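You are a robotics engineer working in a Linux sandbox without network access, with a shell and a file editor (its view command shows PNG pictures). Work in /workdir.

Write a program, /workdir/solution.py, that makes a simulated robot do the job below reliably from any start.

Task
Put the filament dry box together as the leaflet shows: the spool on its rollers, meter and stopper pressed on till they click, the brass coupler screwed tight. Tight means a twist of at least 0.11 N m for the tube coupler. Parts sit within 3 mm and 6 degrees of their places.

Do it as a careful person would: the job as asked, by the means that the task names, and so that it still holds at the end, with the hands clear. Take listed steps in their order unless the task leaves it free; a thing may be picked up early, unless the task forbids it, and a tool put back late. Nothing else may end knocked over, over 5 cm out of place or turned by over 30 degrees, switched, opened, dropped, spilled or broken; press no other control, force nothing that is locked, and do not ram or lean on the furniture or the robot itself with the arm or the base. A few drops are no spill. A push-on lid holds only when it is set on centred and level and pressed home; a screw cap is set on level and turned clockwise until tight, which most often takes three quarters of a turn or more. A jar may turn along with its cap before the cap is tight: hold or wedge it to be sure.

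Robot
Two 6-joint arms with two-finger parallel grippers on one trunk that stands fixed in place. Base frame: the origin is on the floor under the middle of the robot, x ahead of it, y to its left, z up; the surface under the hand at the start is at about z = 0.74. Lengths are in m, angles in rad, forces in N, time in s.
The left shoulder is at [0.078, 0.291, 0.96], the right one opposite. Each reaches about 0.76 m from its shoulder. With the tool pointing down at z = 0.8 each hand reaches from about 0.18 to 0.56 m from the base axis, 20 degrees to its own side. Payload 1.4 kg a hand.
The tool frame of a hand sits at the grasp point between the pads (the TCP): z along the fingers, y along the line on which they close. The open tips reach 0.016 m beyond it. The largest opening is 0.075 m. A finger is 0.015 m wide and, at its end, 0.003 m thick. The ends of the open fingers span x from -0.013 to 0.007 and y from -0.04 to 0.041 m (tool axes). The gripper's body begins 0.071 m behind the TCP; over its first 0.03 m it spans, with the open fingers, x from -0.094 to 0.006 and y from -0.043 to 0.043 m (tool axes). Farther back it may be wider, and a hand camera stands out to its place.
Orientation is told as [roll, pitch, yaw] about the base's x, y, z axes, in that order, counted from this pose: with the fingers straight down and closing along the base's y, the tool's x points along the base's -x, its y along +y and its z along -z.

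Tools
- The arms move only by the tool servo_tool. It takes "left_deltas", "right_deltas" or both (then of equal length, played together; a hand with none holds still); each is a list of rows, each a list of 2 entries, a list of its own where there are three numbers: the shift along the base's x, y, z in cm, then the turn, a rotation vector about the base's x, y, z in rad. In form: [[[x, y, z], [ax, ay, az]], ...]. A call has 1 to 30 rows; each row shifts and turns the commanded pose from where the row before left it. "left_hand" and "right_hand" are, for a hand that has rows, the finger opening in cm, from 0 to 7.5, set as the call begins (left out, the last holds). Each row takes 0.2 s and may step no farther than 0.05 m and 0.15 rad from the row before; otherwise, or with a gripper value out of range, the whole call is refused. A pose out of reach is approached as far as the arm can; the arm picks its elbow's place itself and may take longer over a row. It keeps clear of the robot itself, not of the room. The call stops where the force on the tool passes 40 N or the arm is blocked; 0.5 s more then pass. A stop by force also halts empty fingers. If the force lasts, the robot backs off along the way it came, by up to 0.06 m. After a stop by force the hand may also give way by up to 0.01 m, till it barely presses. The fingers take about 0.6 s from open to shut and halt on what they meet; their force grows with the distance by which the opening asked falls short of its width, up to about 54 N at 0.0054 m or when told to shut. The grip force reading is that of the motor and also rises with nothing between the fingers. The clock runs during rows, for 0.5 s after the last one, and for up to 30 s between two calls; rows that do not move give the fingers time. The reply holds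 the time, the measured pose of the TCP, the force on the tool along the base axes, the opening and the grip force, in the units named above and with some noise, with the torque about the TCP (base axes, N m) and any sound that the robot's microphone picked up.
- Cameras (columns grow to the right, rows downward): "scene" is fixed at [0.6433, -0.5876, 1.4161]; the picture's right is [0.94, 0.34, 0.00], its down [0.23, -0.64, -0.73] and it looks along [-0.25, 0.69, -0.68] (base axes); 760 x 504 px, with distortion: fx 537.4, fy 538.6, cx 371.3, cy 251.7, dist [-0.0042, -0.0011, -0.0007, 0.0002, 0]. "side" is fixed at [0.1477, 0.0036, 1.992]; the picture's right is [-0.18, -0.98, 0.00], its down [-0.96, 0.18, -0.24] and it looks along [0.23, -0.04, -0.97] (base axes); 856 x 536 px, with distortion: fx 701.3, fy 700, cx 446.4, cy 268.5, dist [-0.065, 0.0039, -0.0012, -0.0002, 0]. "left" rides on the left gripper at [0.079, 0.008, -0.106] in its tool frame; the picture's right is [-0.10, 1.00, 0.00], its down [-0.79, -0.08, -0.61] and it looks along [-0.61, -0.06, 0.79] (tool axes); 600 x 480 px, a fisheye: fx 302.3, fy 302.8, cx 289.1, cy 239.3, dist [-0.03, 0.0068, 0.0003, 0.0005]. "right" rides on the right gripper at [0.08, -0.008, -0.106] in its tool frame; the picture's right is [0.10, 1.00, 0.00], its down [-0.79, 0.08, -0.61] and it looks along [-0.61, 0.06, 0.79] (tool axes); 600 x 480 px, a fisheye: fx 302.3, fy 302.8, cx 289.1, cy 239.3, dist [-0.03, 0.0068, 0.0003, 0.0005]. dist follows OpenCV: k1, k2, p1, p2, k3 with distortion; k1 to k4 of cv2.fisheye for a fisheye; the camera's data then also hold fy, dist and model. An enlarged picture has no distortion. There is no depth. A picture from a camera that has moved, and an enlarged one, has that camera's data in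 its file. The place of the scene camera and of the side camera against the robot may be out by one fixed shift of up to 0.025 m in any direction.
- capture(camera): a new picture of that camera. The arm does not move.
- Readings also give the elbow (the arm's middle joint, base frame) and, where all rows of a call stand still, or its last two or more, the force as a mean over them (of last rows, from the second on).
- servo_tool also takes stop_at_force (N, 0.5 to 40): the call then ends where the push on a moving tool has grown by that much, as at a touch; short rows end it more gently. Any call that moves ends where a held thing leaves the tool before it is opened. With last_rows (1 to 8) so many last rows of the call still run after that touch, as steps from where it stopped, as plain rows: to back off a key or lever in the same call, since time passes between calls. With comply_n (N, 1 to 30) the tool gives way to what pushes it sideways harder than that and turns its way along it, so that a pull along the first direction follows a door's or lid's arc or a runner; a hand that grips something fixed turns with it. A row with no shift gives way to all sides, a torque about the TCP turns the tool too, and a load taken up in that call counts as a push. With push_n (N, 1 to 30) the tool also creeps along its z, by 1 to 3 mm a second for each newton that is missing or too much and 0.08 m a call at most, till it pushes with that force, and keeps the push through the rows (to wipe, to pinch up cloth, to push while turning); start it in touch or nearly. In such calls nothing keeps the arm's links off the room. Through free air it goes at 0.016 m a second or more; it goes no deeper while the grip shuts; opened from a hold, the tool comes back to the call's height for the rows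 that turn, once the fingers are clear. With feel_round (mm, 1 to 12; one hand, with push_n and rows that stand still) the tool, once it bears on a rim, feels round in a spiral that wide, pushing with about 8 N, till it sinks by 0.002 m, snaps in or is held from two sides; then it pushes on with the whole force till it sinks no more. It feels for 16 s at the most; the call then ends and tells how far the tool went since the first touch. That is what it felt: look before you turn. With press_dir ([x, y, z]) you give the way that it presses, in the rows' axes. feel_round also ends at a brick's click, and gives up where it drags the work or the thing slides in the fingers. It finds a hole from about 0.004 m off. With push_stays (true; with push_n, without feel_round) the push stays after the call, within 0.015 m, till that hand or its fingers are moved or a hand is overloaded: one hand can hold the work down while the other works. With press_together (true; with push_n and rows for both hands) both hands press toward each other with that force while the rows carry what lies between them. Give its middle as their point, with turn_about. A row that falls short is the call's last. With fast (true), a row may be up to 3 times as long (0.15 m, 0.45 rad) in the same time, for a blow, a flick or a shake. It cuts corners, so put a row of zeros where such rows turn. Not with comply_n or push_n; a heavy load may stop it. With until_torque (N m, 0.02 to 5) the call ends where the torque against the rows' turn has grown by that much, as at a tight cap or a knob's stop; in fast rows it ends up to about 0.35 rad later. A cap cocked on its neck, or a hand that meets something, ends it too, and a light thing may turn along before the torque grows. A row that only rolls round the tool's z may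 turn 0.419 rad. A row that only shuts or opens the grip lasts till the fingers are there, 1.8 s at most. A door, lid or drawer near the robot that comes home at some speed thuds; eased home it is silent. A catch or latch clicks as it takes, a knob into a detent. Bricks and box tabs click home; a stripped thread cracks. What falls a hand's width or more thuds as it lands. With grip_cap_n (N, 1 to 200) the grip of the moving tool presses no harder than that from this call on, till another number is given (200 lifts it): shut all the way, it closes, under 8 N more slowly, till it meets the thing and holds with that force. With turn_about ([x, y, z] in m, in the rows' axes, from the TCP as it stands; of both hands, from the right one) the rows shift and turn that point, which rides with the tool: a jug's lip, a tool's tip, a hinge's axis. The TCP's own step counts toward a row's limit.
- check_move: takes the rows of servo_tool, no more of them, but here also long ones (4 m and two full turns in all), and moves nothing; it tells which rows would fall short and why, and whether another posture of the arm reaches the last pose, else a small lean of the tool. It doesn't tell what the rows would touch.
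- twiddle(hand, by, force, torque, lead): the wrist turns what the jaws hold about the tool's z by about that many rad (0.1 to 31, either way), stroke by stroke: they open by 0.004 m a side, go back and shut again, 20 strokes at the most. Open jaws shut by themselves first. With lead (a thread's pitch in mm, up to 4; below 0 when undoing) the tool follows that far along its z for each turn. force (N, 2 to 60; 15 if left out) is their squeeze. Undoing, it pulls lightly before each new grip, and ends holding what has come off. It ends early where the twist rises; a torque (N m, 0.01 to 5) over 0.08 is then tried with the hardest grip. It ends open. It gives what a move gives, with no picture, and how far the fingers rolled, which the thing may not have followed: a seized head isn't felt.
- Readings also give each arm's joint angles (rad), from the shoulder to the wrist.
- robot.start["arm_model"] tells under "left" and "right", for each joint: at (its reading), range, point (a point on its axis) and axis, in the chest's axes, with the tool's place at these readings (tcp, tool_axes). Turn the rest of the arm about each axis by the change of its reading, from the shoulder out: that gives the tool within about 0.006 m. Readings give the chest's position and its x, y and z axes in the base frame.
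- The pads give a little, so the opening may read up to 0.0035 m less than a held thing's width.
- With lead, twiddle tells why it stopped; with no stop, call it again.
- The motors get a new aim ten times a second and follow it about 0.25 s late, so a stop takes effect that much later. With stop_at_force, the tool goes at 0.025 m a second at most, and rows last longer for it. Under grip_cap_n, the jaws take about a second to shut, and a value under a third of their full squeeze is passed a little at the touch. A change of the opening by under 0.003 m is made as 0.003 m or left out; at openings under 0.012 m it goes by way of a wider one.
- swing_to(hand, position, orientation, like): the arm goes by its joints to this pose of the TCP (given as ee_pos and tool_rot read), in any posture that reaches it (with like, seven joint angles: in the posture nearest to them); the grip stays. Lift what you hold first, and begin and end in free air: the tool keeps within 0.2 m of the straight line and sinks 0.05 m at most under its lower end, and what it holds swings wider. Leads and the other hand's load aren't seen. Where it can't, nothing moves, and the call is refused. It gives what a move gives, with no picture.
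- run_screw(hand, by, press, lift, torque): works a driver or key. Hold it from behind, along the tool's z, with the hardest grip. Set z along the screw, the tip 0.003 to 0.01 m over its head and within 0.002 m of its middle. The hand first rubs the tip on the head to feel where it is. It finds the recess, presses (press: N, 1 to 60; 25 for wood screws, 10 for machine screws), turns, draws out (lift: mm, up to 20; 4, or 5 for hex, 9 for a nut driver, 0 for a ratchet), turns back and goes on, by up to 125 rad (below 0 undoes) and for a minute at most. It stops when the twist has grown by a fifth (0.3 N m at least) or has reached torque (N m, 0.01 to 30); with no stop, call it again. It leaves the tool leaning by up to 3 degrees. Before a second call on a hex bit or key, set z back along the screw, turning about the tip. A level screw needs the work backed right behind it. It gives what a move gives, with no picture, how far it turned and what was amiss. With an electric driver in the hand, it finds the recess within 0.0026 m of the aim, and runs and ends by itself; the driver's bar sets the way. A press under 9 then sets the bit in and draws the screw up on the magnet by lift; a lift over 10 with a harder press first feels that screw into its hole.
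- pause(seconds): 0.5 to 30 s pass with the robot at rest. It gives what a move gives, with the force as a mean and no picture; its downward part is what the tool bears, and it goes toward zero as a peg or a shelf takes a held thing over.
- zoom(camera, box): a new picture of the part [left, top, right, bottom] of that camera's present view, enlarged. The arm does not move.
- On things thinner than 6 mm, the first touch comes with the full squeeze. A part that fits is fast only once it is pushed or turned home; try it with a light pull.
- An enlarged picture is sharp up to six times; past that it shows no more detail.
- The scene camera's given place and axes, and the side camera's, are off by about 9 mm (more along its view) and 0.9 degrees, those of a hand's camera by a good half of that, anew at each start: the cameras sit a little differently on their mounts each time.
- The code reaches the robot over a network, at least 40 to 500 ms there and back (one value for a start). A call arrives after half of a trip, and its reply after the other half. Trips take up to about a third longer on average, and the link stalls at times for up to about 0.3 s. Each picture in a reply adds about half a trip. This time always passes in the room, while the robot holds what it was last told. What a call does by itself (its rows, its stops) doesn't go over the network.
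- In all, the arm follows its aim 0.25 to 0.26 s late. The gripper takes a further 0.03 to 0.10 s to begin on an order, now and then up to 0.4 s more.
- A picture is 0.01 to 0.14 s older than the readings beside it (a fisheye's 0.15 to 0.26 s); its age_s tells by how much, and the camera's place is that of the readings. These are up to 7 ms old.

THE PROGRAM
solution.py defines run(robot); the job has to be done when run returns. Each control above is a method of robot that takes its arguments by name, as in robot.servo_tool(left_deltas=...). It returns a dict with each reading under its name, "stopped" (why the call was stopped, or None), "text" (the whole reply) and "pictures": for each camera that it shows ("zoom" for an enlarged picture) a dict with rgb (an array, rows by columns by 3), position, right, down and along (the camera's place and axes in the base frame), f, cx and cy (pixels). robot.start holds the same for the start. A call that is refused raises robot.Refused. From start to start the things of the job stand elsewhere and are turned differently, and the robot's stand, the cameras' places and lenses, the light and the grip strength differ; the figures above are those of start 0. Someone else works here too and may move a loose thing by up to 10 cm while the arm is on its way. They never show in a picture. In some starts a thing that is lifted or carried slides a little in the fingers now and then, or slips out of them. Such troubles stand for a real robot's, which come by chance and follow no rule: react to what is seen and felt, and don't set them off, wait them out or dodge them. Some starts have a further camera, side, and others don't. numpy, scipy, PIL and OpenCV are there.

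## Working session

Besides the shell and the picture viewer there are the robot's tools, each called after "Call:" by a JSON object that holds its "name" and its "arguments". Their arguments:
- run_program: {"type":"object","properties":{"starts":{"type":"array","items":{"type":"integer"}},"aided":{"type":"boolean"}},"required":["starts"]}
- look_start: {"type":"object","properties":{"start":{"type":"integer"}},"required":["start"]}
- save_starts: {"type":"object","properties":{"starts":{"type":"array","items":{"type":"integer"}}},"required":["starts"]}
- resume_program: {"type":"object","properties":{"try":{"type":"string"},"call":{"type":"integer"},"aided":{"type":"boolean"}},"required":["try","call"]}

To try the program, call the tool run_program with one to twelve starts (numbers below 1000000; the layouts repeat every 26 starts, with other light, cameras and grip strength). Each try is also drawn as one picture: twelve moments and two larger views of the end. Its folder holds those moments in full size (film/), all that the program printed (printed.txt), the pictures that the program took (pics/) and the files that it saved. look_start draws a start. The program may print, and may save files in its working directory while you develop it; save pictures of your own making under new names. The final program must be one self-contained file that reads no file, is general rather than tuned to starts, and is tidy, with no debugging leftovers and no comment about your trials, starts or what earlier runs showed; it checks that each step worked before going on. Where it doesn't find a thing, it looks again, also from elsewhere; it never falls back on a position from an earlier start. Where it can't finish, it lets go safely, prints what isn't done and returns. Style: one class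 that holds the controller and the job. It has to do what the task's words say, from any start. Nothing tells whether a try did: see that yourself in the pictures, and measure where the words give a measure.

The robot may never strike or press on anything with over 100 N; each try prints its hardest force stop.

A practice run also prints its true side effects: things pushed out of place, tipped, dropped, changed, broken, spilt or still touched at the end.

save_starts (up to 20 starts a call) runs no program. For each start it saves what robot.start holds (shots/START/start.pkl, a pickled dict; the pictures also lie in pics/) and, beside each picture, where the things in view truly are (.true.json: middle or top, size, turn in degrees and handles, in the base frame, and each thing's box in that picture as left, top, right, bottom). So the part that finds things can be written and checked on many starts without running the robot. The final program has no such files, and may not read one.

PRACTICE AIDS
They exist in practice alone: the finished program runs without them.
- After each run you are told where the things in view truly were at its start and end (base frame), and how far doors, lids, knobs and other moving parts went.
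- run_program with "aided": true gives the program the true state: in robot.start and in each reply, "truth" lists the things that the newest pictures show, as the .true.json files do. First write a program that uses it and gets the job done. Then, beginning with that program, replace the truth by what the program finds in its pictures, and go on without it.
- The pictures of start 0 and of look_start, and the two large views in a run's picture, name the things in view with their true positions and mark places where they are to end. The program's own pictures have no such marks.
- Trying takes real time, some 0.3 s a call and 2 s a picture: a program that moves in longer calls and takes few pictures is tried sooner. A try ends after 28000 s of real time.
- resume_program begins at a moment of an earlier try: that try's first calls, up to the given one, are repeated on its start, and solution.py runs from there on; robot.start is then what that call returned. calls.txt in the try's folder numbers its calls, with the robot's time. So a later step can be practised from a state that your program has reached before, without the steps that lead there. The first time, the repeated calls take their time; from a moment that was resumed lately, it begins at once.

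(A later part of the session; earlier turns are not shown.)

```bash
cd /workdir && cat src/e_kinds.py src/f_search.py
```

```text
# ---------------------------------------------------------------- what is known of each kind of thing

def attitudes(tilts, yaws, axis=Y):
    """Ways to lie: each a tilt with the yaws that it may have, all in degrees."""
    return [(spin(axis * tilt * DEG), yaws) for tilt in tilts]


def filling(solid):
    """Balls (x, y, z, radius) that fill a box or drum."""
    radius = np.clip(solid.half.min() / 2, min(solid.half.min(), 5 * MM), 20 * MM)
    inner = solid.half - radius
    points = block(*(np.linspace(-half, half, int(np.ceil(half / radius / 0.9)) + 1) for half in inner))
    if solid.round:
        points[:, :2] *= np.minimum(1, inner[0] / np.maximum(length(points[:, :2]), 1e-9))[:, None]
    return np.c_[carry(solid.frame, points), np.full(len(points), radius)]


def kind(name, paints, voxel, rests, solids):
    """paints: the colours it is searched by; voxel: the search's grain in mm; rests: how it may lie;
    solids: the room it takes up."""
    balls = np.concatenate([filling(solid) for solid in solids])
    return Record(name=name, shape=SHAPES[name], paints=paints, voxel=voxel * MM, rests=rests, solids=solids, balls=balls,
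                  core=np.random.default_rng(0).choice(balls[:, :3], 30), size=length(SHAPES[name].high - SHAPES[name].low))


HALF_TURN, FULL_TURN, FLAT = range(0, 180, 15), range(0, 360, 15), attitudes([0], [0])
KINDS = {k.name: k for k in (
    kind("base", ["teal"], 10, attitudes([0], range(0, 180, 9)),
         [upright_box((-102, 102), (-48, 48), (0, 7)), upright_box((-95, 95), (31, 40), (0, 29)),
          upright_box((-95, 95), (-40, -31), (0, 29)), upright_box((62, 94), (-31, 31), (0, 24)),
          upright_box((-94, -62), (-31, 31), (0, 24))]),
    kind("hood", ["teal"], 10, attitudes([0], range(0, 360, 9)),
         [upright_box((-99, 99), (-44, 44), (0, 143)), upright_box((-22, 22), (-7, 7), (140, 167)),
          upright_drum(24.3, (140, 149.3), (-62, 0)), upright_drum(5, (140, 151), (46, -22)),
          upright_drum(5, (140, 151), (76, 16))]),
    kind("leaflet", ["paper"], 10, attitudes([0], range(-40, 41, 4)),
         [box(pose(turn(Y * LEAFLET_SLANT), (0.078, 0, 0.127)), (0.005, 0.21, 0.15)), upright_box((60, 230), (-210, 210), (0, 100))]),
    kind("basket", ["paper"], 10, attitudes([0], range(0, 180, 9)),
         [upright_box((-149, 149), (-119, 119), (0, 63)), upright_box((-115, 115), (-80, 80), (0, 100))]),
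    kind("board", ["lit grey", "pale"], 10, attitudes([0], range(0, 360, 3)),
         [upright_box((-285, 285), (-150, 150), (0, 6)), upright_box((147, 243), (-110, -42), (0, 8.5)),
          upright_box((147, 243), (-110, -101), (0, 18)), upright_box((147, 243), (-51, -42), (0, 18)),
          upright_box((156, 244), (50, 110), (0, 12)), upright_box((156, 172), (50, 110), (0, 21)),
          upright_box((228, 244), (50, 110), (0, 21)), upright_box((-600, -310), (-150, 150), (0, 48))]),
    kind("spool", ["purple", "lit card"], 7, attitudes([90], HALF_TURN) + attitudes([70, 52, 35], FULL_TURN) + FLAT,
         [upright_drum(60, (-22, 22))]),
    kind("cartridge", ["lit grey", "lit granule"], 4,
         attitudes([0, 90], HALF_TURN) + attitudes([30, 62], FULL_TURN) + attitudes([90], HALF_TURN, X),
         [upright_box((-11, 11), (-25, 25), (-29, 29))]),
    kind("roller", ["lit white"], 4, attitudes([90], HALF_TURN) + FLAT,
         [upright_drum(8, (-36.5, 36.5)), upright_drum(10.5, (24, 29.6)), upright_drum(10.5, (-29.6, -24))]),
    kind("meter", ["black", "lit display"], 4, attitudes([0], range(0, 180, 20)), [upright_drum(20.5, (-8, 8))]),
    kind("stopper", ["red"], 4, FLAT + attitudes([90], range(0, 360, 30)), [upright_drum(8.5, (-7.7, 7.7))]),
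    kind("coupler", ["lit brass", "blue"], 4, FLAT + attitudes([100], range(0, 360, 30)),
         [upright_drum(11, (-9, 3)), upright_drum(7, (0, 9))]),
)}

PAD = np.array([1, 0, 10.5]) * MM        # where the pads bear on a small thing, in the tool frame


def grips(*families):
    """Tool poses in a part's frame. Each family is (point between the pads in mm, closing axis, the fingers'
    direction, pitches about the closing axis in degrees, width in mm, cost)."""
    tools, widths, costs = [], [], []
    for point, closing, fingers, pitches, width, cost in families:
        upright = pose(np.c_[np.cross(closing, fingers), closing, fingers], np.array(point) * MM)
        tools += [upright @ spin(Y * pitch * DEG) @ shift(-PAD) for pitch in pitches]
        widths += [width * MM] * len(pitches)
        costs += [cost] * len(pitches)
    return Record(tools=np.array(tools), widths=np.array(widths), costs=np.array(costs, float))


def pinches(level, closing, pitches, width):
    """Families of grips on a round part from above. The fingertips reach down to a level of the part, in mm,
    and stay clear of the table if it lies on its side."""
    families = []
    for pitch in pitches:
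        cos, sin = np.cos(pitch * DEG), np.sin(pitch * DEG)
        back = np.sign(sin) * max(0, 5.5 * abs(sin) + 6 * abs(cos) + 2.7 - width / 2)
        families.append((np.cross(closing, Z) * back + Z * (level + 5.5 * cos + 5 * abs(sin)), closing, -Z, [pitch], width, 0))
    return families


def pick_ups(width, height):
    """Families of further grips that only serve to take a small drum that lies on its side."""
    return ([((1.5, 0, 0), side * Y, -X, range(-50, 51, 10), width, 0.3) for side in (-1, 1)]
            + [((1.5, 0, 0), side * Z, -X, [0], height, 0.3) for side in (-1, 1)])


def handling(name, squeeze, weight, rim, looks, leeway, turns, stands, grips):
    """squeeze and weight in N; rim: the height over its seat at which a part that is off centre lands, and looks: those
    at which it is lined up, in mm; leeway: how far aside, up (mm) and turned (degrees) it may seem when it is seated;
    turns: its symmetries; stands: the attitudes in which it may be put aside."""
    vars(KINDS[name]).update(squeeze=squeeze, weight=weight, rim=rim * MM, looks=np.array(looks) * MM,
                             leeway=np.multiply(leeway, [MM, MM, DEG]), turns=np.array(turns), stands=stands, grips=grips)


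def yawed(step, span=180, attitude=np.eye(4)):
    return [each @ attitude for each in spins(Z, np.arange(0, span, step) * DEG)]


ON_SIDE, ROUND = spin(Y * np.pi / 2), yawed(10, 360)
ROUND_BOTH_WAYS = ROUND + yawed(10, 360, spin(X * np.pi))
SLIGHT, STEEP = range(-40, 41, 10), range(-70, 71, 10)
handling("roller", 20, 0.2, 17.5, (36, 24), (4, 4, 6), ROUND_BOTH_WAYS, yawed(45, 180, ON_SIDE),
         grips(*[((1, 0, z), Y, -X, STEEP, 16, abs(z) / 40) for z in (-10, 0, 10)]))
handling("cartridge", 20, 0.4, 16.5, (35, 23), (4, 5, 6), [np.eye(4)] + [spin(axis * np.pi) for axis in (X, Y, Z)],
         yawed(45) + yawed(45, 180, ON_SIDE),
         grips(*[((0, 0, z), X, -Z, STEEP, 22, cost) for z, cost in ((12, 0), (19, 0.3))],
               *[((0, 0, z), Y, -Z, STEEP, 50, cost) for z, cost in ((12, 0.15), (19, 0.45))],
               ((0, 0, 0), Y, -X, SLIGHT, 50, 0.3)))
handling("spool", 30, 3.0, 4.5, (40, 26, 11), (2.8, 3.5, 3.5), ROUND_BOTH_WAYS, yawed(30, 180, ON_SIDE),
         grips(*[((r, 0, 0), Z, -X, range(-45, 46, 15), 44, cost) for r, cost in ((33, 0), (45, 0.5))],
               *[((36.5, side * aside, 14), side * X, -Z, [pitch], 47.5, 2)      # by the hub's hole and the rim
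                 for side in (-1, 1) for pitch, aside in ((-40, -4), (-30, -1), (-20, 2), (-10, 4), (0, 6))]))
handling("hood", 30, 2.5, 21.5, (146, 136, 75, 40, 28), (4, 4, 2.5), [np.eye(4)], yawed(45, 360),
         grips(*[((0, 0, 153), axis * s, -Z, range(-50, 51, 5), width, cost)
                 for axis, width, cost in ((X, 44, 0), (Y, 14, 1)) for s in (-1, 1)]))
handling("meter", 25, 0.2, 6.3, (25, 13), (4, 3.8, 6), [np.eye(4)], yawed(120, 360),
         grips(*[family for each in ROUND for family in pinches(1.8, each[:3, 0], SLIGHT, 41)]))
handling("stopper", 25, 0.05, 8.2, (27, 15), (4, 4.5, 10), ROUND, [np.eye(4)] + yawed(90, 360, ON_SIDE),
         grips(*pinches(-2.7, Y, STEEP, 17), *pick_ups(17, 15.4)))
handling("coupler", 20, 0.2, 8, (27, 15), (4, 5.3, 10), ROUND, [np.eye(4)] + yawed(90, 360, ON_SIDE),
         grips(*pinches(-4.5, Y, STEEP, 21.6), *pick_ups(21.6, 18)))


def seats(*places, attitude=np.eye(4)):
    return [shift(np.array(place) * MM) @ attitude for place in places]


# Where each kind of part belongs: the thing that carries it, and its poses in that thing's frame.
SEATS = {
    "roller": ("base", seats((-36, 0, 22), (36, 0, 22), attitude=spin(X * np.pi / 2))),
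    "cartridge": ("base", seats((-78, 0, 36.5), (78, 0, 36.5))),
    "spool": ("base", seats((0, 0, 79), attitude=spin(X * np.pi / 2))),
    "hood": ("base", seats((0, 0, 7.5)) + seats((0, 0, 7.5), attitude=spin(Z * np.pi))),
    "stopper": ("hood", seats((46, -22, 150))),
    "meter": ("hood", seats((-62, 0, 151))),
    "coupler": ("hood", seats((76, 16, 152))),
}

PARTS = ("roller 1", "roller 2", "cartridge 1", "cartridge 2", "spool", "hood", "stopper", "meter", "coupler")
STEPS = (PARTS[:4], PARTS[2:5], PARTS[5:])      # parts that are checked together
PRESSED = ("stopper", "meter")
FASTENED = (*PRESSED, "coupler")
PRESSING = (8, 14, 20, 25, 30, 34)        # N
TWIST = 0.16                              # N m, a safe margin over tight
PITCH, MOST_TURNS = 1 * MM, 6             # of the coupler's thread
SNUG = 0.08                               # N m, from where the coupler is turned slowly
BRISK, SLOW = 2.5 * DEG, 0.5 * DEG        # its turn in one row
HARD = 50                                 # N, the grip for pressing and screwing

FURNITURE = [upright_box((-1000, 2000), (-2000, 2000), (0, 740)), *BODY]
UNSEEN = [upright_box((150, 1000), (-1000, 1000), (700, 920)), upright_box((590, 1000), (-1000, 1000), (700, 1020))]
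WORK_AREA = np.array([[0.16, -0.72], [0.76, 0.46]])


# ---------------------------------------------------------------- searching by colour

WOOD_COLOURED = ("lit granule", "lit card")
LARGE = 0.35        # things of this size lie flat on the table


def spots_in(area, spacing):
    return block(*(np.arange(low, high, spacing) for low, high in area.T), (BOARD + 0.014,))


def open_sight(view):
    """Which pixels of a view are covered neither by the hand nor by the rim of the lens."""
    if "open" not in view.cache:
        height, width = view.rgb.shape[:2]
        grid = np.stack(np.meshgrid(np.arange(3, width, 6), np.arange(3, height, 6)), -1)
        rays = sight_lines(view.lens, grid.reshape(-1, 2))
        free = (rays[:, 2] > np.cos(58 * DEG)) & ~hidden(view.pose[:3, 3], carry(view.pose, rays), view.blockers)
        free = cv2.erode(free.reshape(grid.shape[:2]).astype(np.uint8), np.ones((3, 3)))
        view.cache["open"] = cv2.resize(free, (width, height), interpolation=cv2.INTER_NEAREST).astype(np.float32)
    return view.cache["open"]


def depth_map(view, others):
    """Distance from the camera to the (shape, pose) pairs, for each pixel of a view."""
    height, width = view.rgb.shape[:2]
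    grid = np.stack(np.meshgrid(np.arange(2, width, 4), np.arange(2, height, 4)), -1)
    depths = first_hits(view.pose[:3, 3], sight_lines(view.lens, grid.reshape(-1, 2)) @ view.pose[:3, :3].T, others)
    depths = np.minimum(depths, 9).reshape(grid.shape[:2]).astype(np.float32)
    return cv2.resize(cv2.erode(depths, np.ones((2, 2))), (width, height), interpolation=cv2.INTER_NEAREST)


def colour_volumes(views, paints, axes):
    """For each paint and each voxel of a grid, the share of the views in which the voxel shows that paint."""
    points = np.stack(np.meshgrid(*axes, indexing="ij"), -1).reshape(len(axes[0]), -1, 3).astype(np.float32)
    votes = np.zeros((*points.shape[:2], len(paints)), np.float32)
    weights = np.full((*points.shape[:2], 1), 5, np.float32)
    for view in views:
        local = carry(inverse(view.pose).astype(np.float32), points)
        tones = np.log(blurred(view, 1.0) + 4) - view.tone
        layers = [likeness(tones, PAINT_NAMES.index(paint)) for paint in paints] + [open_sight(view) * view.cache.get("depth", 9)]
        layers = cv2.remap(np.dstack(layers).astype(np.float32), project(view.lens, local).astype(np.float32), None, cv2.INTER_NEAREST)
        distances = length(local)[..., None]
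        weight = (distances < layers[..., -1:]) * (local[..., 2:] > 0.02) / (0.04 + distances ** 2)
        votes += weight * layers[..., :-1]
        weights += weight
    return np.ascontiguousarray((votes / weights).reshape(*map(len, axes), -1).transpose(3, 2, 0, 1))


@functools.lru_cache
def templates(name, rest):
    """For each paint of a resting thing, points about it with the share of the views from above that show them so."""
    kind, tilt = KINDS[name], KINDS[name].rests[rest][0]
    corners = carry(tilt, kind.shape.corners)
    low, high = corners.min(0), corners.max(0)
    points = np.random.default_rng(0).uniform(low - kind.voxel * (X + Y) * 2.5, high + kind.voxel * (2.5 - Z), (6000, 3))
    seen = []
    for k in range(14):
        eye = (low + high) / 2 + turn(Z * k * 2.4) @ turn(Y * 0.23 * np.sqrt(k)) @ Z * 0.4
        local = carry(inverse(tilt), np.r_[[eye], points])
        seen.append(cast(kind.shape, local[0], unit(local[1:] - local[0]))[1])
    seen, result = np.array(seen), []
    for paint in kind.paints:
        shares = np.mean(seen == PAINT_NAMES.index(paint.split()[-1]), 0, np.float32)
        unlike = (shares < 0.3 * shares.max()) & (np.mean(seen < 0, 0) < (0.35 if paint in WOOD_COLOURED else 2))
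        chosen = np.r_[np.flatnonzero(shares >= 0.65 * shares.max())[:50], np.flatnonzero(unlike)[:80]]
        result.append((points[chosen] - Z * low[2], shares[chosen]))
    return shift(-Z * low[2]) @ tilt, result


def concordance(volume, cells, shares, size):
    """For each place of a template in a volume, how well the two agree: 1 if fully, 0 if not at all."""
    total, squares, products = np.zeros((3, *size), np.float32)
    for (i, j, k), share in zip(cells, shares - shares.mean()):
        window = volume[k, i:i + size[0], j:j + size[1]]
        total += window
        squares += window * window
        products += share * window
    return 2 * products / (squares - 2 * shares.mean() * total + shares @ shares + 1e-3)


def search(kind, views, area, levels):
    """Likely poses of a kind of thing that rests at one of the levels, the best first."""
    rests = [templates(kind.name, rest) for rest in range(len(kind.rests))]
    every = np.concatenate([points for _, paints in rests for points, _ in paints])
    pad = int(length(every[:, :2]).max() / kind.voxel) + 1
    axes = [np.arange(low - pad * kind.voxel, high + pad * kind.voxel, kind.voxel) for low, high in area.T]
    axes.append(np.arange(min(levels), max(levels) + every[:, 2].max() + kind.voxel, kind.voxel))
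    volumes = colour_volumes(views, kind.paints, axes)
    size, found = np.array(volumes.shape[2:]) - 2 * pad, []
    for number, ((_, yaws), (rest, paints)) in enumerate(zip(kind.rests, rests)):
        for yaw, level in itertools.product(yaws, levels):
            frame, scores = standing(Z * level, yaw * DEG), -0.12 * (number > 0) - 0.05 * (level > levels[0])
            for volume, (points, shares) in zip(volumes, paints):
                cells = np.round((carry(frame, points) - Z * axes[2][0]) / kind.voxel).astype(int) + [pad, pad, 0]
                scores = scores + concordance(volume, cells, shares, size) / len(paints)
            peaks = np.argwhere((scores == cv2.dilate(scores, np.ones((7, 7)))) & (scores > 0.15))
            found += [Record(score=scores[i, j], pose=shift([axes[0][i + pad], axes[1][j + pad], 0]) @ frame @ rest)
                      for i, j in peaks]
    return sorted(found, key=lambda guess: -guess.score)


def distinct(guesses, apart, turned=np.pi):
    """The guesses without those that lie as near to a better one as the given distance and angle."""
    kept = []
    for guess in guesses[:1500]:
        if not any(length(guess.pose[:3, 3] - other.pose[:3, 3]) < apart
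                   and np.trace(guess.pose[:3, :3].T @ other.pose[:3, :3]) >= 1 + 2 * np.cos(turned) - 1e-6 for other in kept):
            kept.append(guess)
            if len(kept) == 30:
                break
    return kept


def best_views(views, points, others, count):
    """The views that show most of some points, from nearby and from different sides."""
    usable = []
    for view in views:
        eye, shown = view.pose[:3, 3], points[in_picture(view, points, 8)]
        share = np.sum(~hidden(eye, shown, [*view.blockers, *others])) / len(points)
        if share > 0.2:
            usable.append(Record(view=view, direction=unit(eye - points.mean(0)), merit=share / length(eye - points.mean(0))))
    chosen = []
    while usable and len(chosen) < count:
        best = usable.pop(int(np.argmax([each.merit for each in usable])))
        chosen.append(best.view)
        for each in usable:
            each.merit *= min(1, 0.5 + length(each.direction - best.direction))
    return chosen


def candidates(kind, views, area, levels, things, tries=16):
    """Poses of a kind of thing whose colours and edges the views show where no known thing is, the best first."""
    others = [(thing.kind.shape, thing.pose) for thing in things]
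    solids = [solid for thing in things for solid in placed(thing.kind.solids, thing.pose)]
    for view in views:
        view.cache["depth"] = depth_map(view, others)
    guesses = search(kind, views, area, levels)[:1500]
    if guesses:
        cores = carry_each(np.array([guess.pose for guess in guesses]), kind.core)
        guesses = list(itertools.compress(guesses, clearance(cores, np.zeros(cores.shape[1]), solids) > -0.008))
    grain, found = kind.voxel / MM, []
    spread = np.array([2 * kind.voxel] * 3 + [0.12] * 3)
    if kind.size > LARGE:
        spread[2:5] = 0.001, 0.002, 0.002
    for guess in distinct(guesses, 4 * kind.voxel, 28 * DEG)[:tries]:
        if guess.score > 0.55 * guesses[0].score:
            chosen = best_views(views, carry(guess.pose, kind.core), others, 4)
            result = fit(kind.shape, guess.pose, chosen, spread,
                         (2.5 * grain, 1.6 * grain, grain, 3, 2.5), 160, others=others)
            result.score = result.support + 0.5 * guess.score
            found.append(result)
    return sorted(found, key=lambda result: -result.score)
```

```bash
cd /workdir && cat dev/devjob.py solution.py dev/edit.py dev/mon.sh; ls runs | tail -8; ls states
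```

```text
"""logging subclass + checkpoints"""
from harness import *
import harness, io
class P(pickle.Pickler):
    def persistent_id(s,o):
        if isinstance(o,Record) and 'voxel' in vars(o): return o.name
class U(pickle.Unpickler):
    def persistent_load(s,p): return KINDS[p]
def mm(v): return np.round(np.asarray(v)*1000,1)
_fit=harness.fit; LAST=[None]
def fit_logged(*a,**k):
    LAST[0]=_fit(*a,**k); return LAST[0]
harness.fit=fit_logged
_cand=harness.candidates
def cand_logged(kind,views,area,levels,things,*a):
    t0=time.process_time(); r=_cand(kind,views,area,levels,things,*a)
    print('    cand',kind.name,len(levels),'levels',f'{time.process_time()-t0:.0f}s',[(round(c.support*100),round(c.score*100),mm(c.pose[:3,3]).round().astype(int).tolist()) for c in r[:3]]); return r
harness.candidates=cand_logged
class Dev(DryBoxJob):
    verbose=1
    def log(s,*a): print(f'[{s.robot.n} {s.robot.t:.0f}s]',*a)
    def save(s,tag):
        d={k:v for k,v in vars(s).items() if k not in('robot','reply','heard','_v','_press')}
        for v in s.views: v.cache={}
        if tag!='survey': d['views']=[]
        d['_n']=s.robot.n; d['_truth']=s.robot.truth
        P(open(f'state_{tag}.pkl','wb')).dump(d); s.log('checkpoint',tag)
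    @classmethod
    def resume(cls,tap,path):
        s=cls.__new__(cls); d=U(open(path,'rb')).load(); tap.n=d.pop('_n'); tap.truth={**d.pop('_truth'),**tap.truth}
        vars(s).update(d); s.robot=tap; s.heard=''; s.reply=tap.start
        for t in s.things.values(): t.fast=getattr(t,'fast',False); t.turned=getattr(t,'turned',0.)
        return s
    def shot(s,tag,view,items):
        cv2.imwrite(f'o_{s.robot.n:04d}_{tag}.jpg',overlay(view,items)[...,::-1])
    def refit(s,thing,view,*a,**k):
        p=thing.pose; r=super().refit(thing,view,*a,**k); f=LAST[0]
        s.log('  refit',thing.name,f'sup {f.support:.2f} seen {f.seen:.2f} moved',mm(between(p,f.pose)))
        s.shot(thing.name.replace(' ',''),view,[(thing.kind.shape,f.pose)]); return r
    def best_fit(s,*a):
        LAST[0]=r=super().best_fit(*a); return r
    def rate(s,thing):
        super().rate(thing); m=s.misfit(thing); s.log('  rate',thing.name,mm(m[:2]),f'{m[2]/DEG:.1f}deg',thing.carrier is not None,thing.fast,f'{thing.turned:.2f}')
    def entered(s,thing):
        r=super().entered(thing); m=s.misfit(thing); s.log('  entered',r,mm(m[:2]),f'{m[2]/DEG:.1f}deg',s.truth_rel(thing.kind.name)); return r
    def inspect(s,parts):
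        s.log('INSPECT',[p.name for p in parts]); return super().inspect(parts)
    def close_up(s,*a):
        s._v=super().close_up(*a); return s._v
    def check_hold(s,arm):
        g=arm.grasp; super().check_hold(arm); f=LAST[0]
        s.log('  hold',f'open {arm.opening*1000:.1f} sup {f.support:.2f} seen {f.seen:.2f} moved',mm(between(g,arm.grasp)))
        s.shot('hold',s._v,[(arm.held.kind.shape,f.pose)])
    def off(s,arm,frame): return mm(arm.held.pose[:3,3]-frame[:3,3])
    def dip(s,arm,carrier,seat):
        super().dip(arm,carrier,seat); s.log('  dip: off',s.off(arm,carrier.pose@seat),'rim',mm(arm.held.kind.rim))
    def bear_down(s,arm,point):
        s._press=(true_tool(arm),point)
        try: return super().bear_down(arm,point)
        finally: s._press=None
    _press=None
    def send(s,arm,*a,**k):
        r=super().send(arm,*a,**k)
        if s._press:
            T,p=s._press; N=true_tool(arm); s.log('   press',mm(carry(N,p)-carry(T,p)),mm(between(T,N)[3:]),'F',arm.force,'T',mm(arm.torque),'lead',mm(arm.command-arm.joints).round())
        return r
    def drive(s,arm,*a,**k):
        p=true_tool(arm); r=super().drive(arm,*a,**k)
        if 'until_torque' in k: s.log('  stroke',k['until_torque'],r,len(a[0]),mm(between(p,true_tool(arm))),'F',arm.force,'T',mm(arm.torque),s.tr())
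        return r
    def tr(s):
        T=s.robot.truth; return [(T[n][0]['yaw'],T[n][0]['centre'][2]) for n in('coupler','hood') if n in T]
    def install(s,thing):
        if is_home(thing) and not s.lost: return
        super().install(thing); s.log('PLACED',thing.name,s.truth_rel(thing.kind.name))
    def settle(s,arm,goal,point=PAD,*a,**k):
        n=s.robot.n; fl=k.get('fall',a[2] if len(a)>2 else Z)
        def e():
            d=carry(goal,point)-carry(true_tool(arm),point); d[:2]-=fl[:2]/fl[2]*d[2]; return mm(np.r_[d,between(true_tool(arm),goal)[3:]])
        e0=e()
        r=super().settle(arm,goal,point,*a,**k); s.log('  settle',e0[:3],'->',e(),s.robot.n-n,'steps'); return r
    def find(s,thing):
        s.log('FIND',thing.name,mm(thing.pose[:3,3])); super().find(thing); s.log('  found',mm(centre_of(thing)),'z-axis',thing.pose[:3,2].round(2).tolist(),[(t['centre'],t['tilt']) for t in s.robot.truth.get(thing.kind.name,[])])
    def grasp(s,plan):
        thing=plan.thing; t=thing.pose@plan.grip; s.log('TAKE',thing.name,plan.arm.name,f'cost {plan.cost:.2f} width {plan.width*1000:.0f} tilt {np.arccos(-t[2,2])/DEG:.0f} to {plan.carrier.name}'); super().grasp(plan)
    def lower(s,arm,frame,*a):
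        n=s.robot.n; super().lower(arm,frame,*a); s.log('  lower: off',s.off(arm,frame),'F',arm.force,s.robot.n-n,'steps')
    def read(s,reply):
        super().read(reply); s.watch()
        t=reply.get('text','')
        if reply.get('stopped') or 'heard' in t or 'out of reach' in t: s.log('  !!',[l.replace('; the commanded pose is now the measured one','.') for l in t.split('\n') if not l.startswith(('left_','right_','chest','t:','left joints','right joints'))])
    def watch(s):
        old=getattr(s,'_seen',None) or {}; s._seen={k:[np.array(t['centre']) for t in v] for k,v in s.robot.truth.items()}
        busy=[a.held.kind.name for a in s.arms if a.held is not None]; last=getattr(s,'_busy',{}); last.update({b:s.robot.n for b in busy}); s._busy=last
        for k,v in s._seen.items():
            if k in s.things and s.things[k].carrier is not None and k!='hood' or k+' 1' in s.things and s.things[k+' 2'].carrier is not None: continue
            for p in v:
                if k in old and len(old[k])==len(v) and s.robot.n-last.get(k,-9)>1 and min(length(p-o) for o in old[k])>0.006: s.log('  MOVED',k,'to',mm(p),'from',[mm(o).tolist() for o in old[k]])
    def truth_rel(s,name):
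        T=s.robot.truth; b=T['base'][0]; B=standing(np.array(b['centre'])-[0,0,.0145],b['yaw']*DEG)
        return [(mm(carry(inverse(B),t['centre'])).tolist(),t['yaw']-b['yaw'],t['tilt']) for t in T.get(name,[])]
def start(robot,state=None):
    sys.stdout=open('log.txt','w',buffering=1)
    tap=Tap(robot); return Dev.resume(tap,state) if state else Dev(tap)
import sys; sys.path.insert(0,'/workdir/dev')
from devjob import *
class X(Dev):
    def survey(s):
        super().survey(); s.save('survey')
def run(robot):
    sys.stdout=open('log.txt','w',buffering=1)
    job=X(Tap(robot))
    try: job.run()
    except Exception: traceback.print_exc(file=sys.stdout)
    finally: job.robot.save(); job.save('end'); print('CPU',time.process_time())
def sub(p,*pairs):
    p='/workdir/src/'+p if '/' not in p else p
    s=open(p).read()
    for a,b in pairs:
        assert s.count(a)==1,(p,a,s.count(a)); s=s.replace(a,b)
    open(p,'w').write(s)
def replace_def(p,name,text):
    """replace a function/method (with decorators) by new text"""
    import re
    p='/workdir/src/'+p if '/' not in p else p
    L=open(p).read().split('\n'); i=[k for k,l in enumerate(L) if re.match(r'\s*def '+name+r'\(',l)]; assert len(i)==1,(name,i); i=i[0]
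    ind=len(L[i])-len(L[i].lstrip()); j=i+1
    while j<len(L) and (not L[j].strip() or len(L[j])-len(L[j].lstrip())>ind): j+=1
    while not L[j-1].strip(): j-=1
    while L[i-1].strip().startswith('@'): i-=1
    new=text.strip('\n').split('\n') if text.strip() else []
    if not new and i>0 and not L[i-1].strip(): i-=1
    open(p,'w').write('\n'.join(L[:i]+new+L[j:]))
#!/bin/bash
for i in $(seq 1 ${1:-120}); do echo "$(date +%T) $(free -m | awk 'NR==2{print $3}')MB $(ps -eo rss,pcpu,comm --sort=-rss | head -6 | tail -5 | awk '{printf "%s:%dM/%s ",$3,$1/1024,$2}')"; sleep 30; done
024_start6
024_start7
025_start12
025_start5
026_start10
026_start5
026_start6
026_start7
0.pkl
1.pkl
10.pkl
12.pkl
13.pkl
14.pkl
16.pkl
2.pkl
21.pkl
22.pkl
23.pkl
3.pkl
4.pkl
5.pkl
6.pkl
7.pkl
8.pkl
9.pkl
```

```bash
cd /workdir && for s in 6 7 10; do echo "== $s"; grep -E "stroke|TAKE coupler|rate coupler" runs/026_start$s/log.txt | cut -c1-210 | head -48; done
```

```text
== 6
[593 963s] TAKE coupler right cost 0.42 width 22 tilt 12 to hood
[625 1019s]   stroke 0.16 False 28 [  -0.7   -0.1    0.9    5.4   -4.8 -239.4] F [4.8 1.3 0.4] T [-20.  80.  70.] [(104.0, 0.909), (89.0, 0.837)]
[626 1020s]   stroke 0.08 False 1 [ -0.2  -0.    0.1   2.9  -1.5 -38.3] F [5.1 1.6 0.4] T [-120.   70.   40.] [(101.0, 0.909), (89.0, 0.837)]
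[630 1026s]   rate coupler [0.1 5.1] 1.8deg True False 0.05
[630 1026s] TAKE coupler right cost 3.54 width 22 tilt 18 to hood
[640 1053s]   stroke 0.16 False 28 [  -0.4   -0.3    0.     2.3   -0.6 -238.5] F [5.3 2.4 1.1] T [ 0. 60. 80.] [(88.0, 0.909), (89.0, 0.837)]
[643 1069s]   stroke 0.08 False 65 [   -2.3     4.5    -1.2   -22.6    22.  -2821.9] F [-6.4 -3.4  0.3] T [-10. -10.  30.] [(-74.0, 0.909), (89.0, 0.837)]
[646 1072s]   rate coupler [1.  3.3] 0.1deg True False 0.54
[646 1072s] TAKE coupler right cost 3.46 width 22 tilt 20 to hood
[658 1104s]   stroke 0.16 False 28 [  -0.1    0.1    0.9   -2.2   -0.1 -234.2] F [4.7 1.8 1.1] T [ 20. -50.  40.] [(-87.0, 0.909), (89.0, 0.838)]
[661 1119s]   stroke 0.08 False 64 [   -3.2     6.2    -0.8    -6.1    11.9 -2775.8] F [-5.8 -2.7 -2.3] T [-140.   90.   70.] [(115.0, 0.908), (89.0, 0.838)]
[664 1122s]   rate coupler [0.6 2.3] 0.8deg True False 1.02
[664 1122s] TAKE coupler right cost 3.48 width 22 tilt 30 to hood
[676 1152s]   stroke 0.16 False 28 [  -0.7   -0.5    0.7   -2.2    3.6 -241.2] F [4.3 1.3 1.1] T [ 90. -40.  70.] [(102.0, 0.908), (89.0, 0.838)]
[679 1167s]   stroke 0.08 False 63 [   -5.1    10.7     0.1   -20.     18.3 -2737.5] F [-5.5 -3.5 -2.1] T [-110.   60.   70.] [(-55.0, 0.909), (89.0, 0.838)]
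[682 1170s]   rate coupler [0.8 1.7] 0.7deg True False 1.49
[682 1170s] TAKE coupler right cost 3.48 width 22 tilt 30 to hood
[692 1198s]   stroke 0.16 False 28 [  -0.5   -0.2    1.1   -3.9    0.7 -238.6] F [3.8 1.1 0.7] T [ 40. -50.  60.] [(-68.0, 0.908), (89.0, 0.838)]
[695 1214s]   stroke 0.08 False 61 [   -5.5    10.1     0.3   -24.9    23.9 -2652.3] F [-5.2 -4.  -2.6] T [-70.  70.  60.] [(139.0, 0.908), (89.0, 0.838)]
[698 1216s]   rate coupler [1.3 1.5] 0.7deg True False 1.95
[698 1216s] TAKE coupler right cost 3.36 width 22 tilt 20 to hood
[709 1247s]   stroke 0.16 False 28 [  -1.     0.1    1.1   -2.1   -2.5 -236.8] F [5.2 2.5 1.3] T [  0.  60. 100.] [(126.0, 0.907), (89.0, 0.837)]
[712 1264s]   stroke 0.08 False 67 [   -2.7     6.      0.4   -18.9    18.1 -2914.7] F [-6.  -2.8 -2.8] T [-100.   50.   60.] [(-40.0, 0.908), (89.0, 0.838)]
[715 1266s]   rate coupler [1.1 1.1] 1.1deg True False 2.46
[715 1266s] TAKE coupler right cost 3.43 width 22 tilt 21 to hood
[728 1300s]   stroke 0.16 False 28 [  -0.9   -0.2    0.9   -2.6   -0.4 -237.1] F [4.9 1.9 1.1] T [ 50. -30.  30.] [(-53.0, 0.907), (89.0, 0.837)]
[731 1318s]   stroke 0.08 False 67 [   -3.4     8.8    -0.8   -22.2    21.9 -2910.7] F [-5.4 -3.  -1.4] T [-60.  90. 100.] [(141.0, 0.906), (89.0, 0.838)]
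[734 1320s]   rate coupler [1.4 0.9] 1.3deg True False 2.96
[734 1320s] TAKE coupler right cost 3.67 width 22 tilt 31 to hood
[745 1354s]   stroke 0.16 False 28 [  -1.8    0.4    0.9   -4.9    1.3 -229.5] F [4.2 1.3 1. ] T [-30.   0. 180.] [(131.0, 0.906), (88.0, 0.837)]
[746 1357s]   stroke 0.08 True 61 [  -1.5   -0.1   -0.5   -7.9   -3.7 -312.2] F [-1.1 -0.5 -0.2] T [ 0. 60. 60.] [(116.0, 0.906), (88.0, 0.837)]
[748 1360s]   stroke 0.16 True 28 [-0.  -1.   0.   0.4 -1.2 -3.5] F [0.4 0.4 0.7] T [20. 70. 70.] [(116.0, 0.906), (88.0, 0.838)]
[750 1363s]   stroke 0.16 True 28 [ 0.2 -0.6  0.   0.3 -1.3 -3. ] F [ 0.8 -1.1  0.4] T [  0.  80. 110.] [(116.0, 0.906), (88.0, 0.838)]
[755 1369s]   rate coupler [2.3 1. ] 0.5deg True True 3.04
[761 1374s]   rate coupler [2.3 1. ] 0.5deg True True 3.04
[767 1398s]   rate coupler [0.3 1.2] 0.7deg True True 3.04
== 7
[39 109s] TAKE coupler left cost 1.01 width 22 tilt 22 to board
[568 1097s] TAKE coupler right cost 0.78 width 22 tilt 29 to hood
[595 1156s]   stroke 0.16 False 28 [  -1.9    0.7    0.7   -5.5   -5.3 -236.7] F [-3.7 -2.6 -1.8] T [ 70. -20.  80.] [(173.0, 0.909), (-87.0, 0.837)]
[596 1161s]   stroke 0.08 False 19 [  -2.3    0.7   -0.3   -6.5    2.5 -821.1] F [-4.7 -4.  -2.7] T [-140.   50.   70.] [(126.0, 0.909), (-88.0, 0.838)]
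[599 1163s]   rate coupler [3.2 4.8] 0.3deg True False 0.17
[599 1163s] TAKE coupler right cost 5.32 width 22 tilt 40 to hood
[609 1189s]   stroke 0.16 False 28 [  -0.7    0.3    1.2    2.7    0.1 -236.8] F [4.2 1.3 0.6] T [ 40. -10.  60.] [(113.0, 0.909), (-88.0, 0.838)]
[611 1199s]   stroke 0.08 False 43 [   -6.8    11.7    -1.3   -10.5     6.6 -1850.3] F [-4.7 -4.2 -0.1] T [-160.  130.   40.] [(7.0, 0.909), (-88.0, 0.838)]
[615 1203s]   rate coupler [1.4 3.5] 0.2deg True False 0.51
[615 1203s] TAKE coupler right cost 5.31 width 22 tilt 40 to hood
[624 1228s]   stroke 0.16 False 28 [  -1.3    0.7    1.     1.5   -2.3 -238. ] F [5.4 1.8 0.7] T [-150.   20.   80.] [(-7.0, 0.909), (-88.0, 0.837)]
[625 1238s]   stroke 0.08 True 43 [   -4.6     6.6    -0.5   -16.1    -0.1 -1061.8] F [ 0.1  0.8 -0.1] T [   0. -120. -130.] [(-67.0, 0.908), (-88.0, 0.838)]
[627 1248s]   stroke 0.16 False 28 [  -0.6    2.    -0.5   -3.3    4.5 -207.6] F [-3.7 -4.  -0.6] T [ 10. -40. 140.] [(-79.0, 0.908), (-88.0, 0.837)]
[628 1253s]   stroke 0.08 False 13 [  -0.3    3.8   -0.4   -5.2   10.1 -530.2] F [-4.4 -4.9 -1.6] T [-110.  110.  160.] [(-109.0, 0.908), (-88.0, 0.838)]
[632 1257s]   rate coupler [1.7 3.1] 0.1deg True False 0.84
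[632 1257s] TAKE coupler right cost 5.19 width 22 tilt 50 to hood
[644 1286s]   stroke 0.16 False 28 [  -2.     0.7    0.8    5.7   -1.6 -237.3] F [ 4.7  0.7 -0.1] T [ 40. -50.  40.] [(-122.0, 0.908), (-88.0, 0.838)]
[646 1302s]   stroke 0.08 False 46 [   -9.6    18.2    -1.4    -9.9    -2.1 -1980.8] F [-4.4 -5.  -1.8] T [-150.  160.   50.] [(124.0, 0.909), (-88.0, 0.839)]
[650 1307s]   rate coupler [0.8 2.3] 0.4deg True False 1.19
[650 1307s] TAKE coupler right cost 5.12 width 22 tilt 40 to hood
[662 1338s]   stroke 0.16 False 28 [  -0.8    0.6    1.1    5.9   -1.2 -244.8] F [ 3.1  1.5 -0. ] T [-10. -50.  40.] [(111.0, 0.908), (-88.0, 0.837)]
[664 1350s]   stroke 0.08 False 40 [   -6.1     7.9    -0.9    -2.1     1.3 -1724.5] F [-4.9 -4.8 -2. ] T [-70. 100.  20.] [(12.0, 0.908), (-88.0, 0.838)]
[668 1356s]   rate coupler [1.  2.3] 0.3deg True False 1.50
[668 1356s] TAKE coupler right cost 5.30 width 22 tilt 40 to hood
[680 1385s]   stroke 0.16 False 28 [  -1.8    1.     0.7   10.5   -2.  -251.4] F [5.7 1.8 0.3] T [-20.  70. 100.] [(-9.0, 0.908), (-89.0, 0.837)]
[682 1398s]   stroke 0.08 False 43 [   -9.5    19.1    -0.7    -1.7     1.  -1852.1] F [-5.5 -4.9 -3.2] T [-140.  150.   70.] [(-115.0, 0.908), (-89.0, 0.838)]
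[686 1403s]   rate coupler [1.2 2. ] 0.3deg True False 1.83
[686 1403s] TAKE coupler right cost 5.12 width 22 tilt 40 to hood
[698 1430s]   stroke 0.16 False 28 [  -0.4    0.3    1.2    6.1    2.5 -236.5] F [4.9 1.9 0.5] T [-130.  -60.   80.] [(-128.0, 0.907), (-88.0, 0.838)]
[700 1440s]   stroke 0.08 False 41 [   -9.1    12.1    -1.     -6.8    10.7 -1759.9] F [-5.3 -4.9 -2.8] T [-70. 170.  80.] [(130.0, 0.908), (-89.0, 0.838)]
[704 1445s]   rate coupler [1.3 1.7] 0.2deg True False 2.15
[704 1445s] TAKE coupler right cost 5.22 width 22 tilt 40 to hood
[717 1475s]   stroke 0.16 False 28 [  -1.3    0.4    1.3    2.4   -3.1 -247.8] F [5.4 1.6 0.4] T [ 20. -20.  60.] [(117.0, 0.907), (-88.0, 0.838)]
[719 1486s]   stroke 0.08 False 43 [   -8.7    13.4    -0.9   -10.7    -5.6 -1848.1] F [-5.7 -4.7 -3.2] T [-140.  180.  110.] [(10.0, 0.908), (-89.0, 0.839)]
[723 1492s]   rate coupler [1.4 1.5] 0.3deg True False 2.48
[723 1492s] TAKE coupler right cost 5.16 width 22 tilt 40 to hood
[735 1522s]   stroke 0.16 False 28 [  -0.9    0.3    1.1    7.1   -0.8 -237.4] F [4.8 2.3 0.1] T [-50. -50.  90.] [(-2.0, 0.907), (-88.0, 0.838)]
[737 1536s]   stroke 0.08 False 41 [   -6.4    10.1    -1.6   -16.8     2.3 -1766.4] F [-5.  -5.  -3.1] T [-90. 110.  90.] [(-103.0, 0.907), (-88.0, 0.838)]
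[741 1541s]   rate coupler [2.3 1.5] 0.1deg True False 2.80
[741 1541s] TAKE coupler right cost 5.18 width 22 tilt 50 to hood
[753 1568s]   stroke 0.16 False 28 [  -1.4    0.3    1.1    5.    -1.1 -241.1] F [ 5.3  1.9 -0.6] T [-90. -80.  90.] [(-117.0, 0.907), (-88.0, 0.838)]
[754 1575s]   stroke 0.08 True 44 [  -7.9    4.4   -0.4  -17.9   19.2 -847.1] F [ 0.2  0.8 -0.9] T [-150.  -90.  -70.] [(-165.0, 0.906), (-89.0, 0.838)]
[756 1586s]   stroke 0.16 True 28 [  -3.3    1.6   -0.1   -7.5   14.9 -216.9] F [-0.4 -0.6  0.3] T [-50.  20.  80.] [(-177.0, 0.906), (-91.0, 0.837)]
[758 1597s]   stroke 0.16 False 28 [  -7.4    5.9   -0.5   -1.9   24.7 -233.5] F [-4.2 -3.9 -1.6] T [-40.  50. 400.] [(170.0, 0.906), (-104.0, 0.837)]
[759 1601s]   stroke 0.08 False 15 [  -7.7   10.3   -0.7    1.9   19.5 -642.6] F [-4.7 -4.9 -3.6] T [-80. 170. 360.] [(133.0, 0.906), (-140.0, 0.838)]
[764 1608s] TAKE coupler left cost 6.79 width 22 tilt 36 to hood
[779 1648s]   stroke 0.16 False 28 [   0.6    3.8    0.6    1.4   -4.8 -211.4] F [ 1.4 -2.3  0.4] T [ 20.   0. 340.] [(130.0, 0.906), (-143.0, 0.837)]
[780 1655s]   stroke 0.08 False 23 [   4.1   10.2   -0.2   17.1    8.4 -957.7] F [-6.   2.7 -1.4] T [-40.  70. 430.] [(92.0, 0.907), (179.0, 0.838)]
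== 10
[643 1114s] TAKE coupler right cost 1.13 width 22 tilt 19 to hood
[695 1189s]   stroke 0.16 False 23 [   0.2    0.3    0.4    4.6    2.6 -185.8] F [-5.9 -3.3 -2. ] T [-190.  -20.   20.] [(153.0, 0.909), (-60.0, 0.838)]
[698 1191s]   rate coupler [0.4 3.1] 2.0deg True False 0.03
[698 1191s] TAKE coupler right cost 4.64 width 22 tilt 41 to hood
[710 1213s]   stroke 0.16 True 28 [ -0.2  -0.7   0.9   4.9  -4.3 -17.7] F [-1.7  0.6  0. ] T [  0. 120.  20.] [(152.0, 0.909), (-60.0, 0.838)]
[712 1221s]   stroke 0.16 False 28 [  -0.9   -0.5    0.4  -28.3    4.7 -249.1] F [ 6.2  0.3 -1.7] T [ 20. -30.  80.] [(139.0, 0.911), (-60.0, 0.838)]
[714 1233s]   stroke 0.08 False 49 [   -4.     12.8     1.6    -1.4     2.  -2121. ] F [-6.2 -4.2 -4.6] T [10. 10. 70.] [(18.0, 0.914), (-60.0, 0.841)]
[718 1237s]   rate coupler [3.2 4.4] 1.6deg True False 0.41
[718 1237s] TAKE coupler right cost 4.75 width 22 tilt 40 to hood
[731 1270s]   stroke 0.16 False 28 [  -1.5    0.8    1.6   -3.5   -2.6 -248.7] F [5.1 0.5 0.8] T [40. 50. 60.] [(4.0, 0.909), (-60.0, 0.837)]
[733 1282s]   stroke 0.08 False 49 [   -2.4    10.2    -1.5   -10.1    -0.7 -2129.1] F [-6.1 -4.4 -2.3] T [20. 50. 90.] [(-118.0, 0.909), (-60.0, 0.838)]
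[736 1284s]   rate coupler [4.5 3.5] 1.6deg True False 0.79
[736 1284s] TAKE coupler right cost 4.37 width 22 tilt 31 to hood
[748 1318s]   stroke 0.16 False 28 [  -1.7   -1.5    1.4   -6.9    0.4 -243.9] F [5.7 0.8 0.9] T [40.  0. 30.] [(-132.0, 0.908), (-60.0, 0.838)]
[750 1329s]   stroke 0.08 False 48 [   -2.6     7.2    -1.2    -5.      8.7 -2086.6] F [-5.9 -3.6 -2.8] T [20. 60. 70.] [(109.0, 0.908), (-60.0, 0.838)]
[753 1332s]   rate coupler [1.8 3.4] 0.9deg True False 1.16
[753 1332s] TAKE coupler right cost 4.78 width 22 tilt 40 to hood
[765 1360s]   stroke 0.16 False 28 [  -1.4    0.2    1.4   -3.3    0.6 -234.8] F [5.1 0.2 0.8] T [-10. -20.  90.] [(96.0, 0.908), (-60.0, 0.838)]
[767 1372s]   stroke 0.08 False 49 [   -3.2    14.5    -1.4   -10.7    20.9 -2115.7] F [-5.8 -3.3 -1.2] T [  0. 140. 100.] [(-25.0, 0.908), (-60.0, 0.838)]
[770 1374s]   rate coupler [4.1 2.9] 0.8deg True False 1.54
[770 1374s] TAKE coupler right cost 4.64 width 22 tilt 40 to hood
[782 1404s]   stroke 0.16 False 28 [  -2.3    2.9    1.7    7.    -4.1 -234.4] F [4.5 0.6 0.8] T [-60.  20. 100.] [(-37.0, 0.908), (-60.0, 0.837)]
[784 1416s]   stroke 0.08 False 47 [   -1.1    11.7    -1.5   -11.9    17.8 -2041.9] F [-5.6 -3.9 -1.5] T [-30. 120.  40.] [(-154.0, 0.907), (-60.0, 0.838)]
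[787 1418s]   rate coupler [3.9 2.5] 0.8deg True False 1.90
[787 1418s] TAKE coupler right cost 4.64 width 22 tilt 40 to hood
[800 1448s]   stroke 0.16 False 28 [  -2.6    3.1    1.4    0.1   -0.2 -232.6] F [3.4 0.1 0.7] T [ 10. -50.  30.] [(-168.0, 0.907), (-60.0, 0.838)]
[802 1460s]   stroke 0.08 False 47 [   -1.4    12.5    -1.3   -22.1    14.7 -2040.2] F [-6.4 -4.  -2.3] T [ 20. -30.  90.] [(76.0, 0.907), (-60.0, 0.838)]
[805 1462s]   rate coupler [3.  1.3] 1.4deg True False 2.27
[805 1462s] TAKE coupler right cost 4.83 width 22 tilt 40 to hood
[817 1492s]   stroke 0.16 False 28 [  -1.6    1.8    1.4    6.4   -3.5 -230.5] F [4.5 0.6 0.7] T [-50. -50.  90.] [(63.0, 0.907), (-60.0, 0.837)]
[819 1504s]   stroke 0.08 False 48 [    2.5     8.5    -1.    -12.4    27.3 -2082.6] F [-6.4 -3.9 -2.5] T [ 20. 130. -40.] [(-56.0, 0.907), (-59.0, 0.838)]
[822 1507s]   rate coupler [10.4  0.8] 1.0deg False False 0.00
[822 1507s] TAKE coupler right cost 0.80 width 22 tilt 29 to hood
```

```bash
cd /workdir && grep -E "TAKE|Trying|PLACED" runs/026_start7/log.txt | cut -c1-170 | head -32; grep -A14 "TAKE hood" runs/026_start7/log.txt | grep -E "refit hood|lower" | cut -c1-150 | head -20; cat tmp/p2.py; cat dev/off.py | head -30
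```

```text
[39 109s] TAKE coupler left cost 1.01 width 22 tilt 22 to board
[60 180s] TAKE roller 1 right cost 0.82 width 16 tilt 19 to base
[91 233s] PLACED roller 1 [([36.1, 1.7, 22.5], 181.0, 11), ([189.9, -149.7, 12.5], -10.0, 12)]
[91 233s] TAKE roller 2 left cost 0.66 width 16 tilt 23 to base
[131 298s] PLACED roller 2 [([36.0, 0.7, 22.5], 181.0, 11), ([-36.0, 0.3, 22.5], 0.0, 11)]
[131 298s] TAKE cartridge 1 right cost 0.38 width 22 tilt 20 to base
[166 362s] PLACED cartridge 1 [([77.1, 2.3, 37.5], 180.0, 0), ([105.5, -102.7, 29.5], -65.0, 0)]
[166 362s] TAKE cartridge 2 left cost 0.36 width 22 tilt 20 to base
[202 428s] PLACED cartridge 2 [([77.1, 1.3, 37.5], 180.0, 0), ([-78.1, -0.3, 37.5], 0.0, 0)]
[209 438s] TAKE spool right cost 5.01 width 48 tilt 4 to board
[229 498s] TAKE spool left cost 0.24 width 44 tilt 1 to base
[281 588s] PLACED spool [([0.0, 1.0, 79.5], 180.0, 20)]
[292 621s] TAKE hood left cost 3.06 width 44 tilt 11 to board
[315 670s] TAKE hood left cost 2.96 width 44 tilt 1 to board
[335 708s] TAKE hood left cost 2.96 width 44 tilt 1 to board
[354 745s] TAKE hood left cost 2.96 width 44 tilt 1 to board
[372 781s] TAKE hood left cost 2.96 width 44 tilt 1 to board
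[390 816s] TAKE hood left cost 0.96 width 44 tilt 40 to base
[440 895s] PLACED hood [([0.0, 0.0, 91.5], 0.0, 0)]
[440 895s] TAKE stopper right cost 1.85 width 17 tilt 20 to hood
[500 996s] PLACED stopper [([45.9, -21.4, 159.5], 251.0, 0)]
[500 996s] TAKE meter left cost 0.84 width 41 tilt 9 to hood
[568 1097s] PLACED meter [([-62.1, 0.2, 159.5], 0.0, 0)]
[568 1097s] TAKE coupler right cost 0.78 width 22 tilt 29 to hood
[599 1163s] TAKE coupler right cost 5.32 width 22 tilt 40 to hood
[615 1203s] TAKE coupler right cost 5.31 width 22 tilt 40 to hood
[632 1257s] TAKE coupler right cost 5.19 width 22 tilt 50 to hood
[650 1307s] TAKE coupler right cost 5.12 width 22 tilt 40 to hood
[668 1356s] TAKE coupler right cost 5.30 width 22 tilt 40 to hood
[686 1403s] TAKE coupler right cost 5.12 width 22 tilt 40 to hood
[704 1445s] TAKE coupler right cost 5.22 width 22 tilt 40 to hood
[723 1492s] TAKE coupler right cost 5.16 width 22 tilt 40 to hood
[296 642s]   refit hood sup 0.51 seen 0.45 moved [-2.   1.1  1.2  2.9  1.9 -1.5]
[300 648s]   refit hood sup 0.48 seen 0.43 moved [ 1.3 -0.2 -0.1  1.6  2.5  0.4]
[311 665s]   lower: off [-0.9 -1.3  0.5] F [4.3 2.5 6.9] 3 steps
[315 670s]   refit hood sup 0.58 seen 0.33 moved [-3.  -0.3 -0.7  1.6 11.5  2.4]
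[317 676s]   refit hood sup 0.52 seen 0.49 moved [-0.4  0.4 -0.4  3.6  2.8  1. ]
[320 680s]   refit hood sup 0.39 seen 0.47 moved [ 1.6 -0.3  1.1 -1.8 -2.3  1. ]
[331 702s]   lower: off [ 0.8 -0.1  1.6] F [ 0.3 -0.8  1.4] 2 steps
[335 708s]   refit hood sup 0.48 seen 0.48 moved [-2.7 -3.5 -1.7  1.7 15.2 -9.1]
[337 714s]   refit hood sup 0.52 seen 0.49 moved [-1.6  1.3 -0.8 -1.9  4.3  4.9]
[341 720s]   refit hood sup 0.44 seen 0.47 moved [ 1.6 -0.1 -0.  -3.   1.3  1. ]
[350 740s]   lower: off [-3.2 -1.1  0.5] F [1.8 1.3 3.8] 2 steps
[354 745s]   refit hood sup 0.50 seen 0.49 moved [-2.5 -1.9 -1.2  2.4  9.9 -2.9]
[356 751s]   refit hood sup 0.51 seen 0.49 moved [-0.2  1.3  0.2 -0.4  1.4  4.2]
[359 755s]   refit hood sup 0.40 seen 0.47 moved [ 2.  -0.3  0.9 -1.5 -2.8  0.1]
[368 776s]   lower: off [0.5 1.5 1.6] F [1.6 0.5 1.6] 2 steps
[372 781s]   refit hood sup 0.49 seen 0.49 moved [-3.6 -2.  -2.4  2.2 19.3 -3.2]
[374 787s]   refit hood sup 0.52 seen 0.49 moved [-0.4  1.  -0.1 -0.8  2.   2.4]
[377 791s]   refit hood sup 0.40 seen 0.47 moved [ 1.1 -0.1 -0.3 -1.6  1.3  0.9]
[386 811s]   lower: off [-3.2 -1.4  0.6] F [3.8 1.3 5.8] 2 steps
[390 816s]   refit hood sup 0.49 seen 0.49 moved [-2.6 -1.1 -0.6  3.9  7.6 -1. ]
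import sys; sys.path.insert(0,'/workdir/dev')
from off import *
for s in sys.argv[1:]:
    job=offline(s); line=f'{s:>2} '; t0=time.process_time(); job.orient(job.things['meter'],job.views)
    for n in PARTS:
        th=job.things[n]; line+='| '+n[:3]+' '
        for k in range(6):
            try:
                p=job.next_move(th) if hasattr(job,'next_move') else job.plan(th)
            except Trouble:
                job.lost=[]; c,ss=job.free_seats(th); line+=f'NONE({np.isfinite(job.access(th,[job.grounded(th)],"take").costs).sum()},{np.isfinite(job.access(th,ss,"seat").costs).sum()}) '; th.pose=ss[0]; th.carrier=c; break
            a=p.thing.pose@p.grip; b=p.carrier.pose@p.seat@p.grip; line+=('' if p.thing is th else p.thing.name[:3]+':')+f'{p.arm.name[0]}{p.cost:.1f}/{np.arccos(min(1,-a[2,2]))/DEG:.0f}'+('H' if abs(p.width-.0475)<1e-4 else '')+' '
            p.thing.pose=p.carrier.pose@p.seat
            if p.carrier is not job.board: th.carrier=p.carrier; break
    try: line+=f'| turn {job.plan(th).cost:.1f}'
    except Trouble: line+='| turn NONE'
    print(line,round(time.process_time()-t0),flush=True)
"""offline jobs from saved survey states"""
from devjob import *
class NoRobot: n=0; t=0; truth={}; start={}
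def offline(s):
    r=NoRobot(); r.truth={}; return Dev.resume(r,f'/workdir/states/{s}.pkl' if not str(s).endswith('pkl') else s)
```

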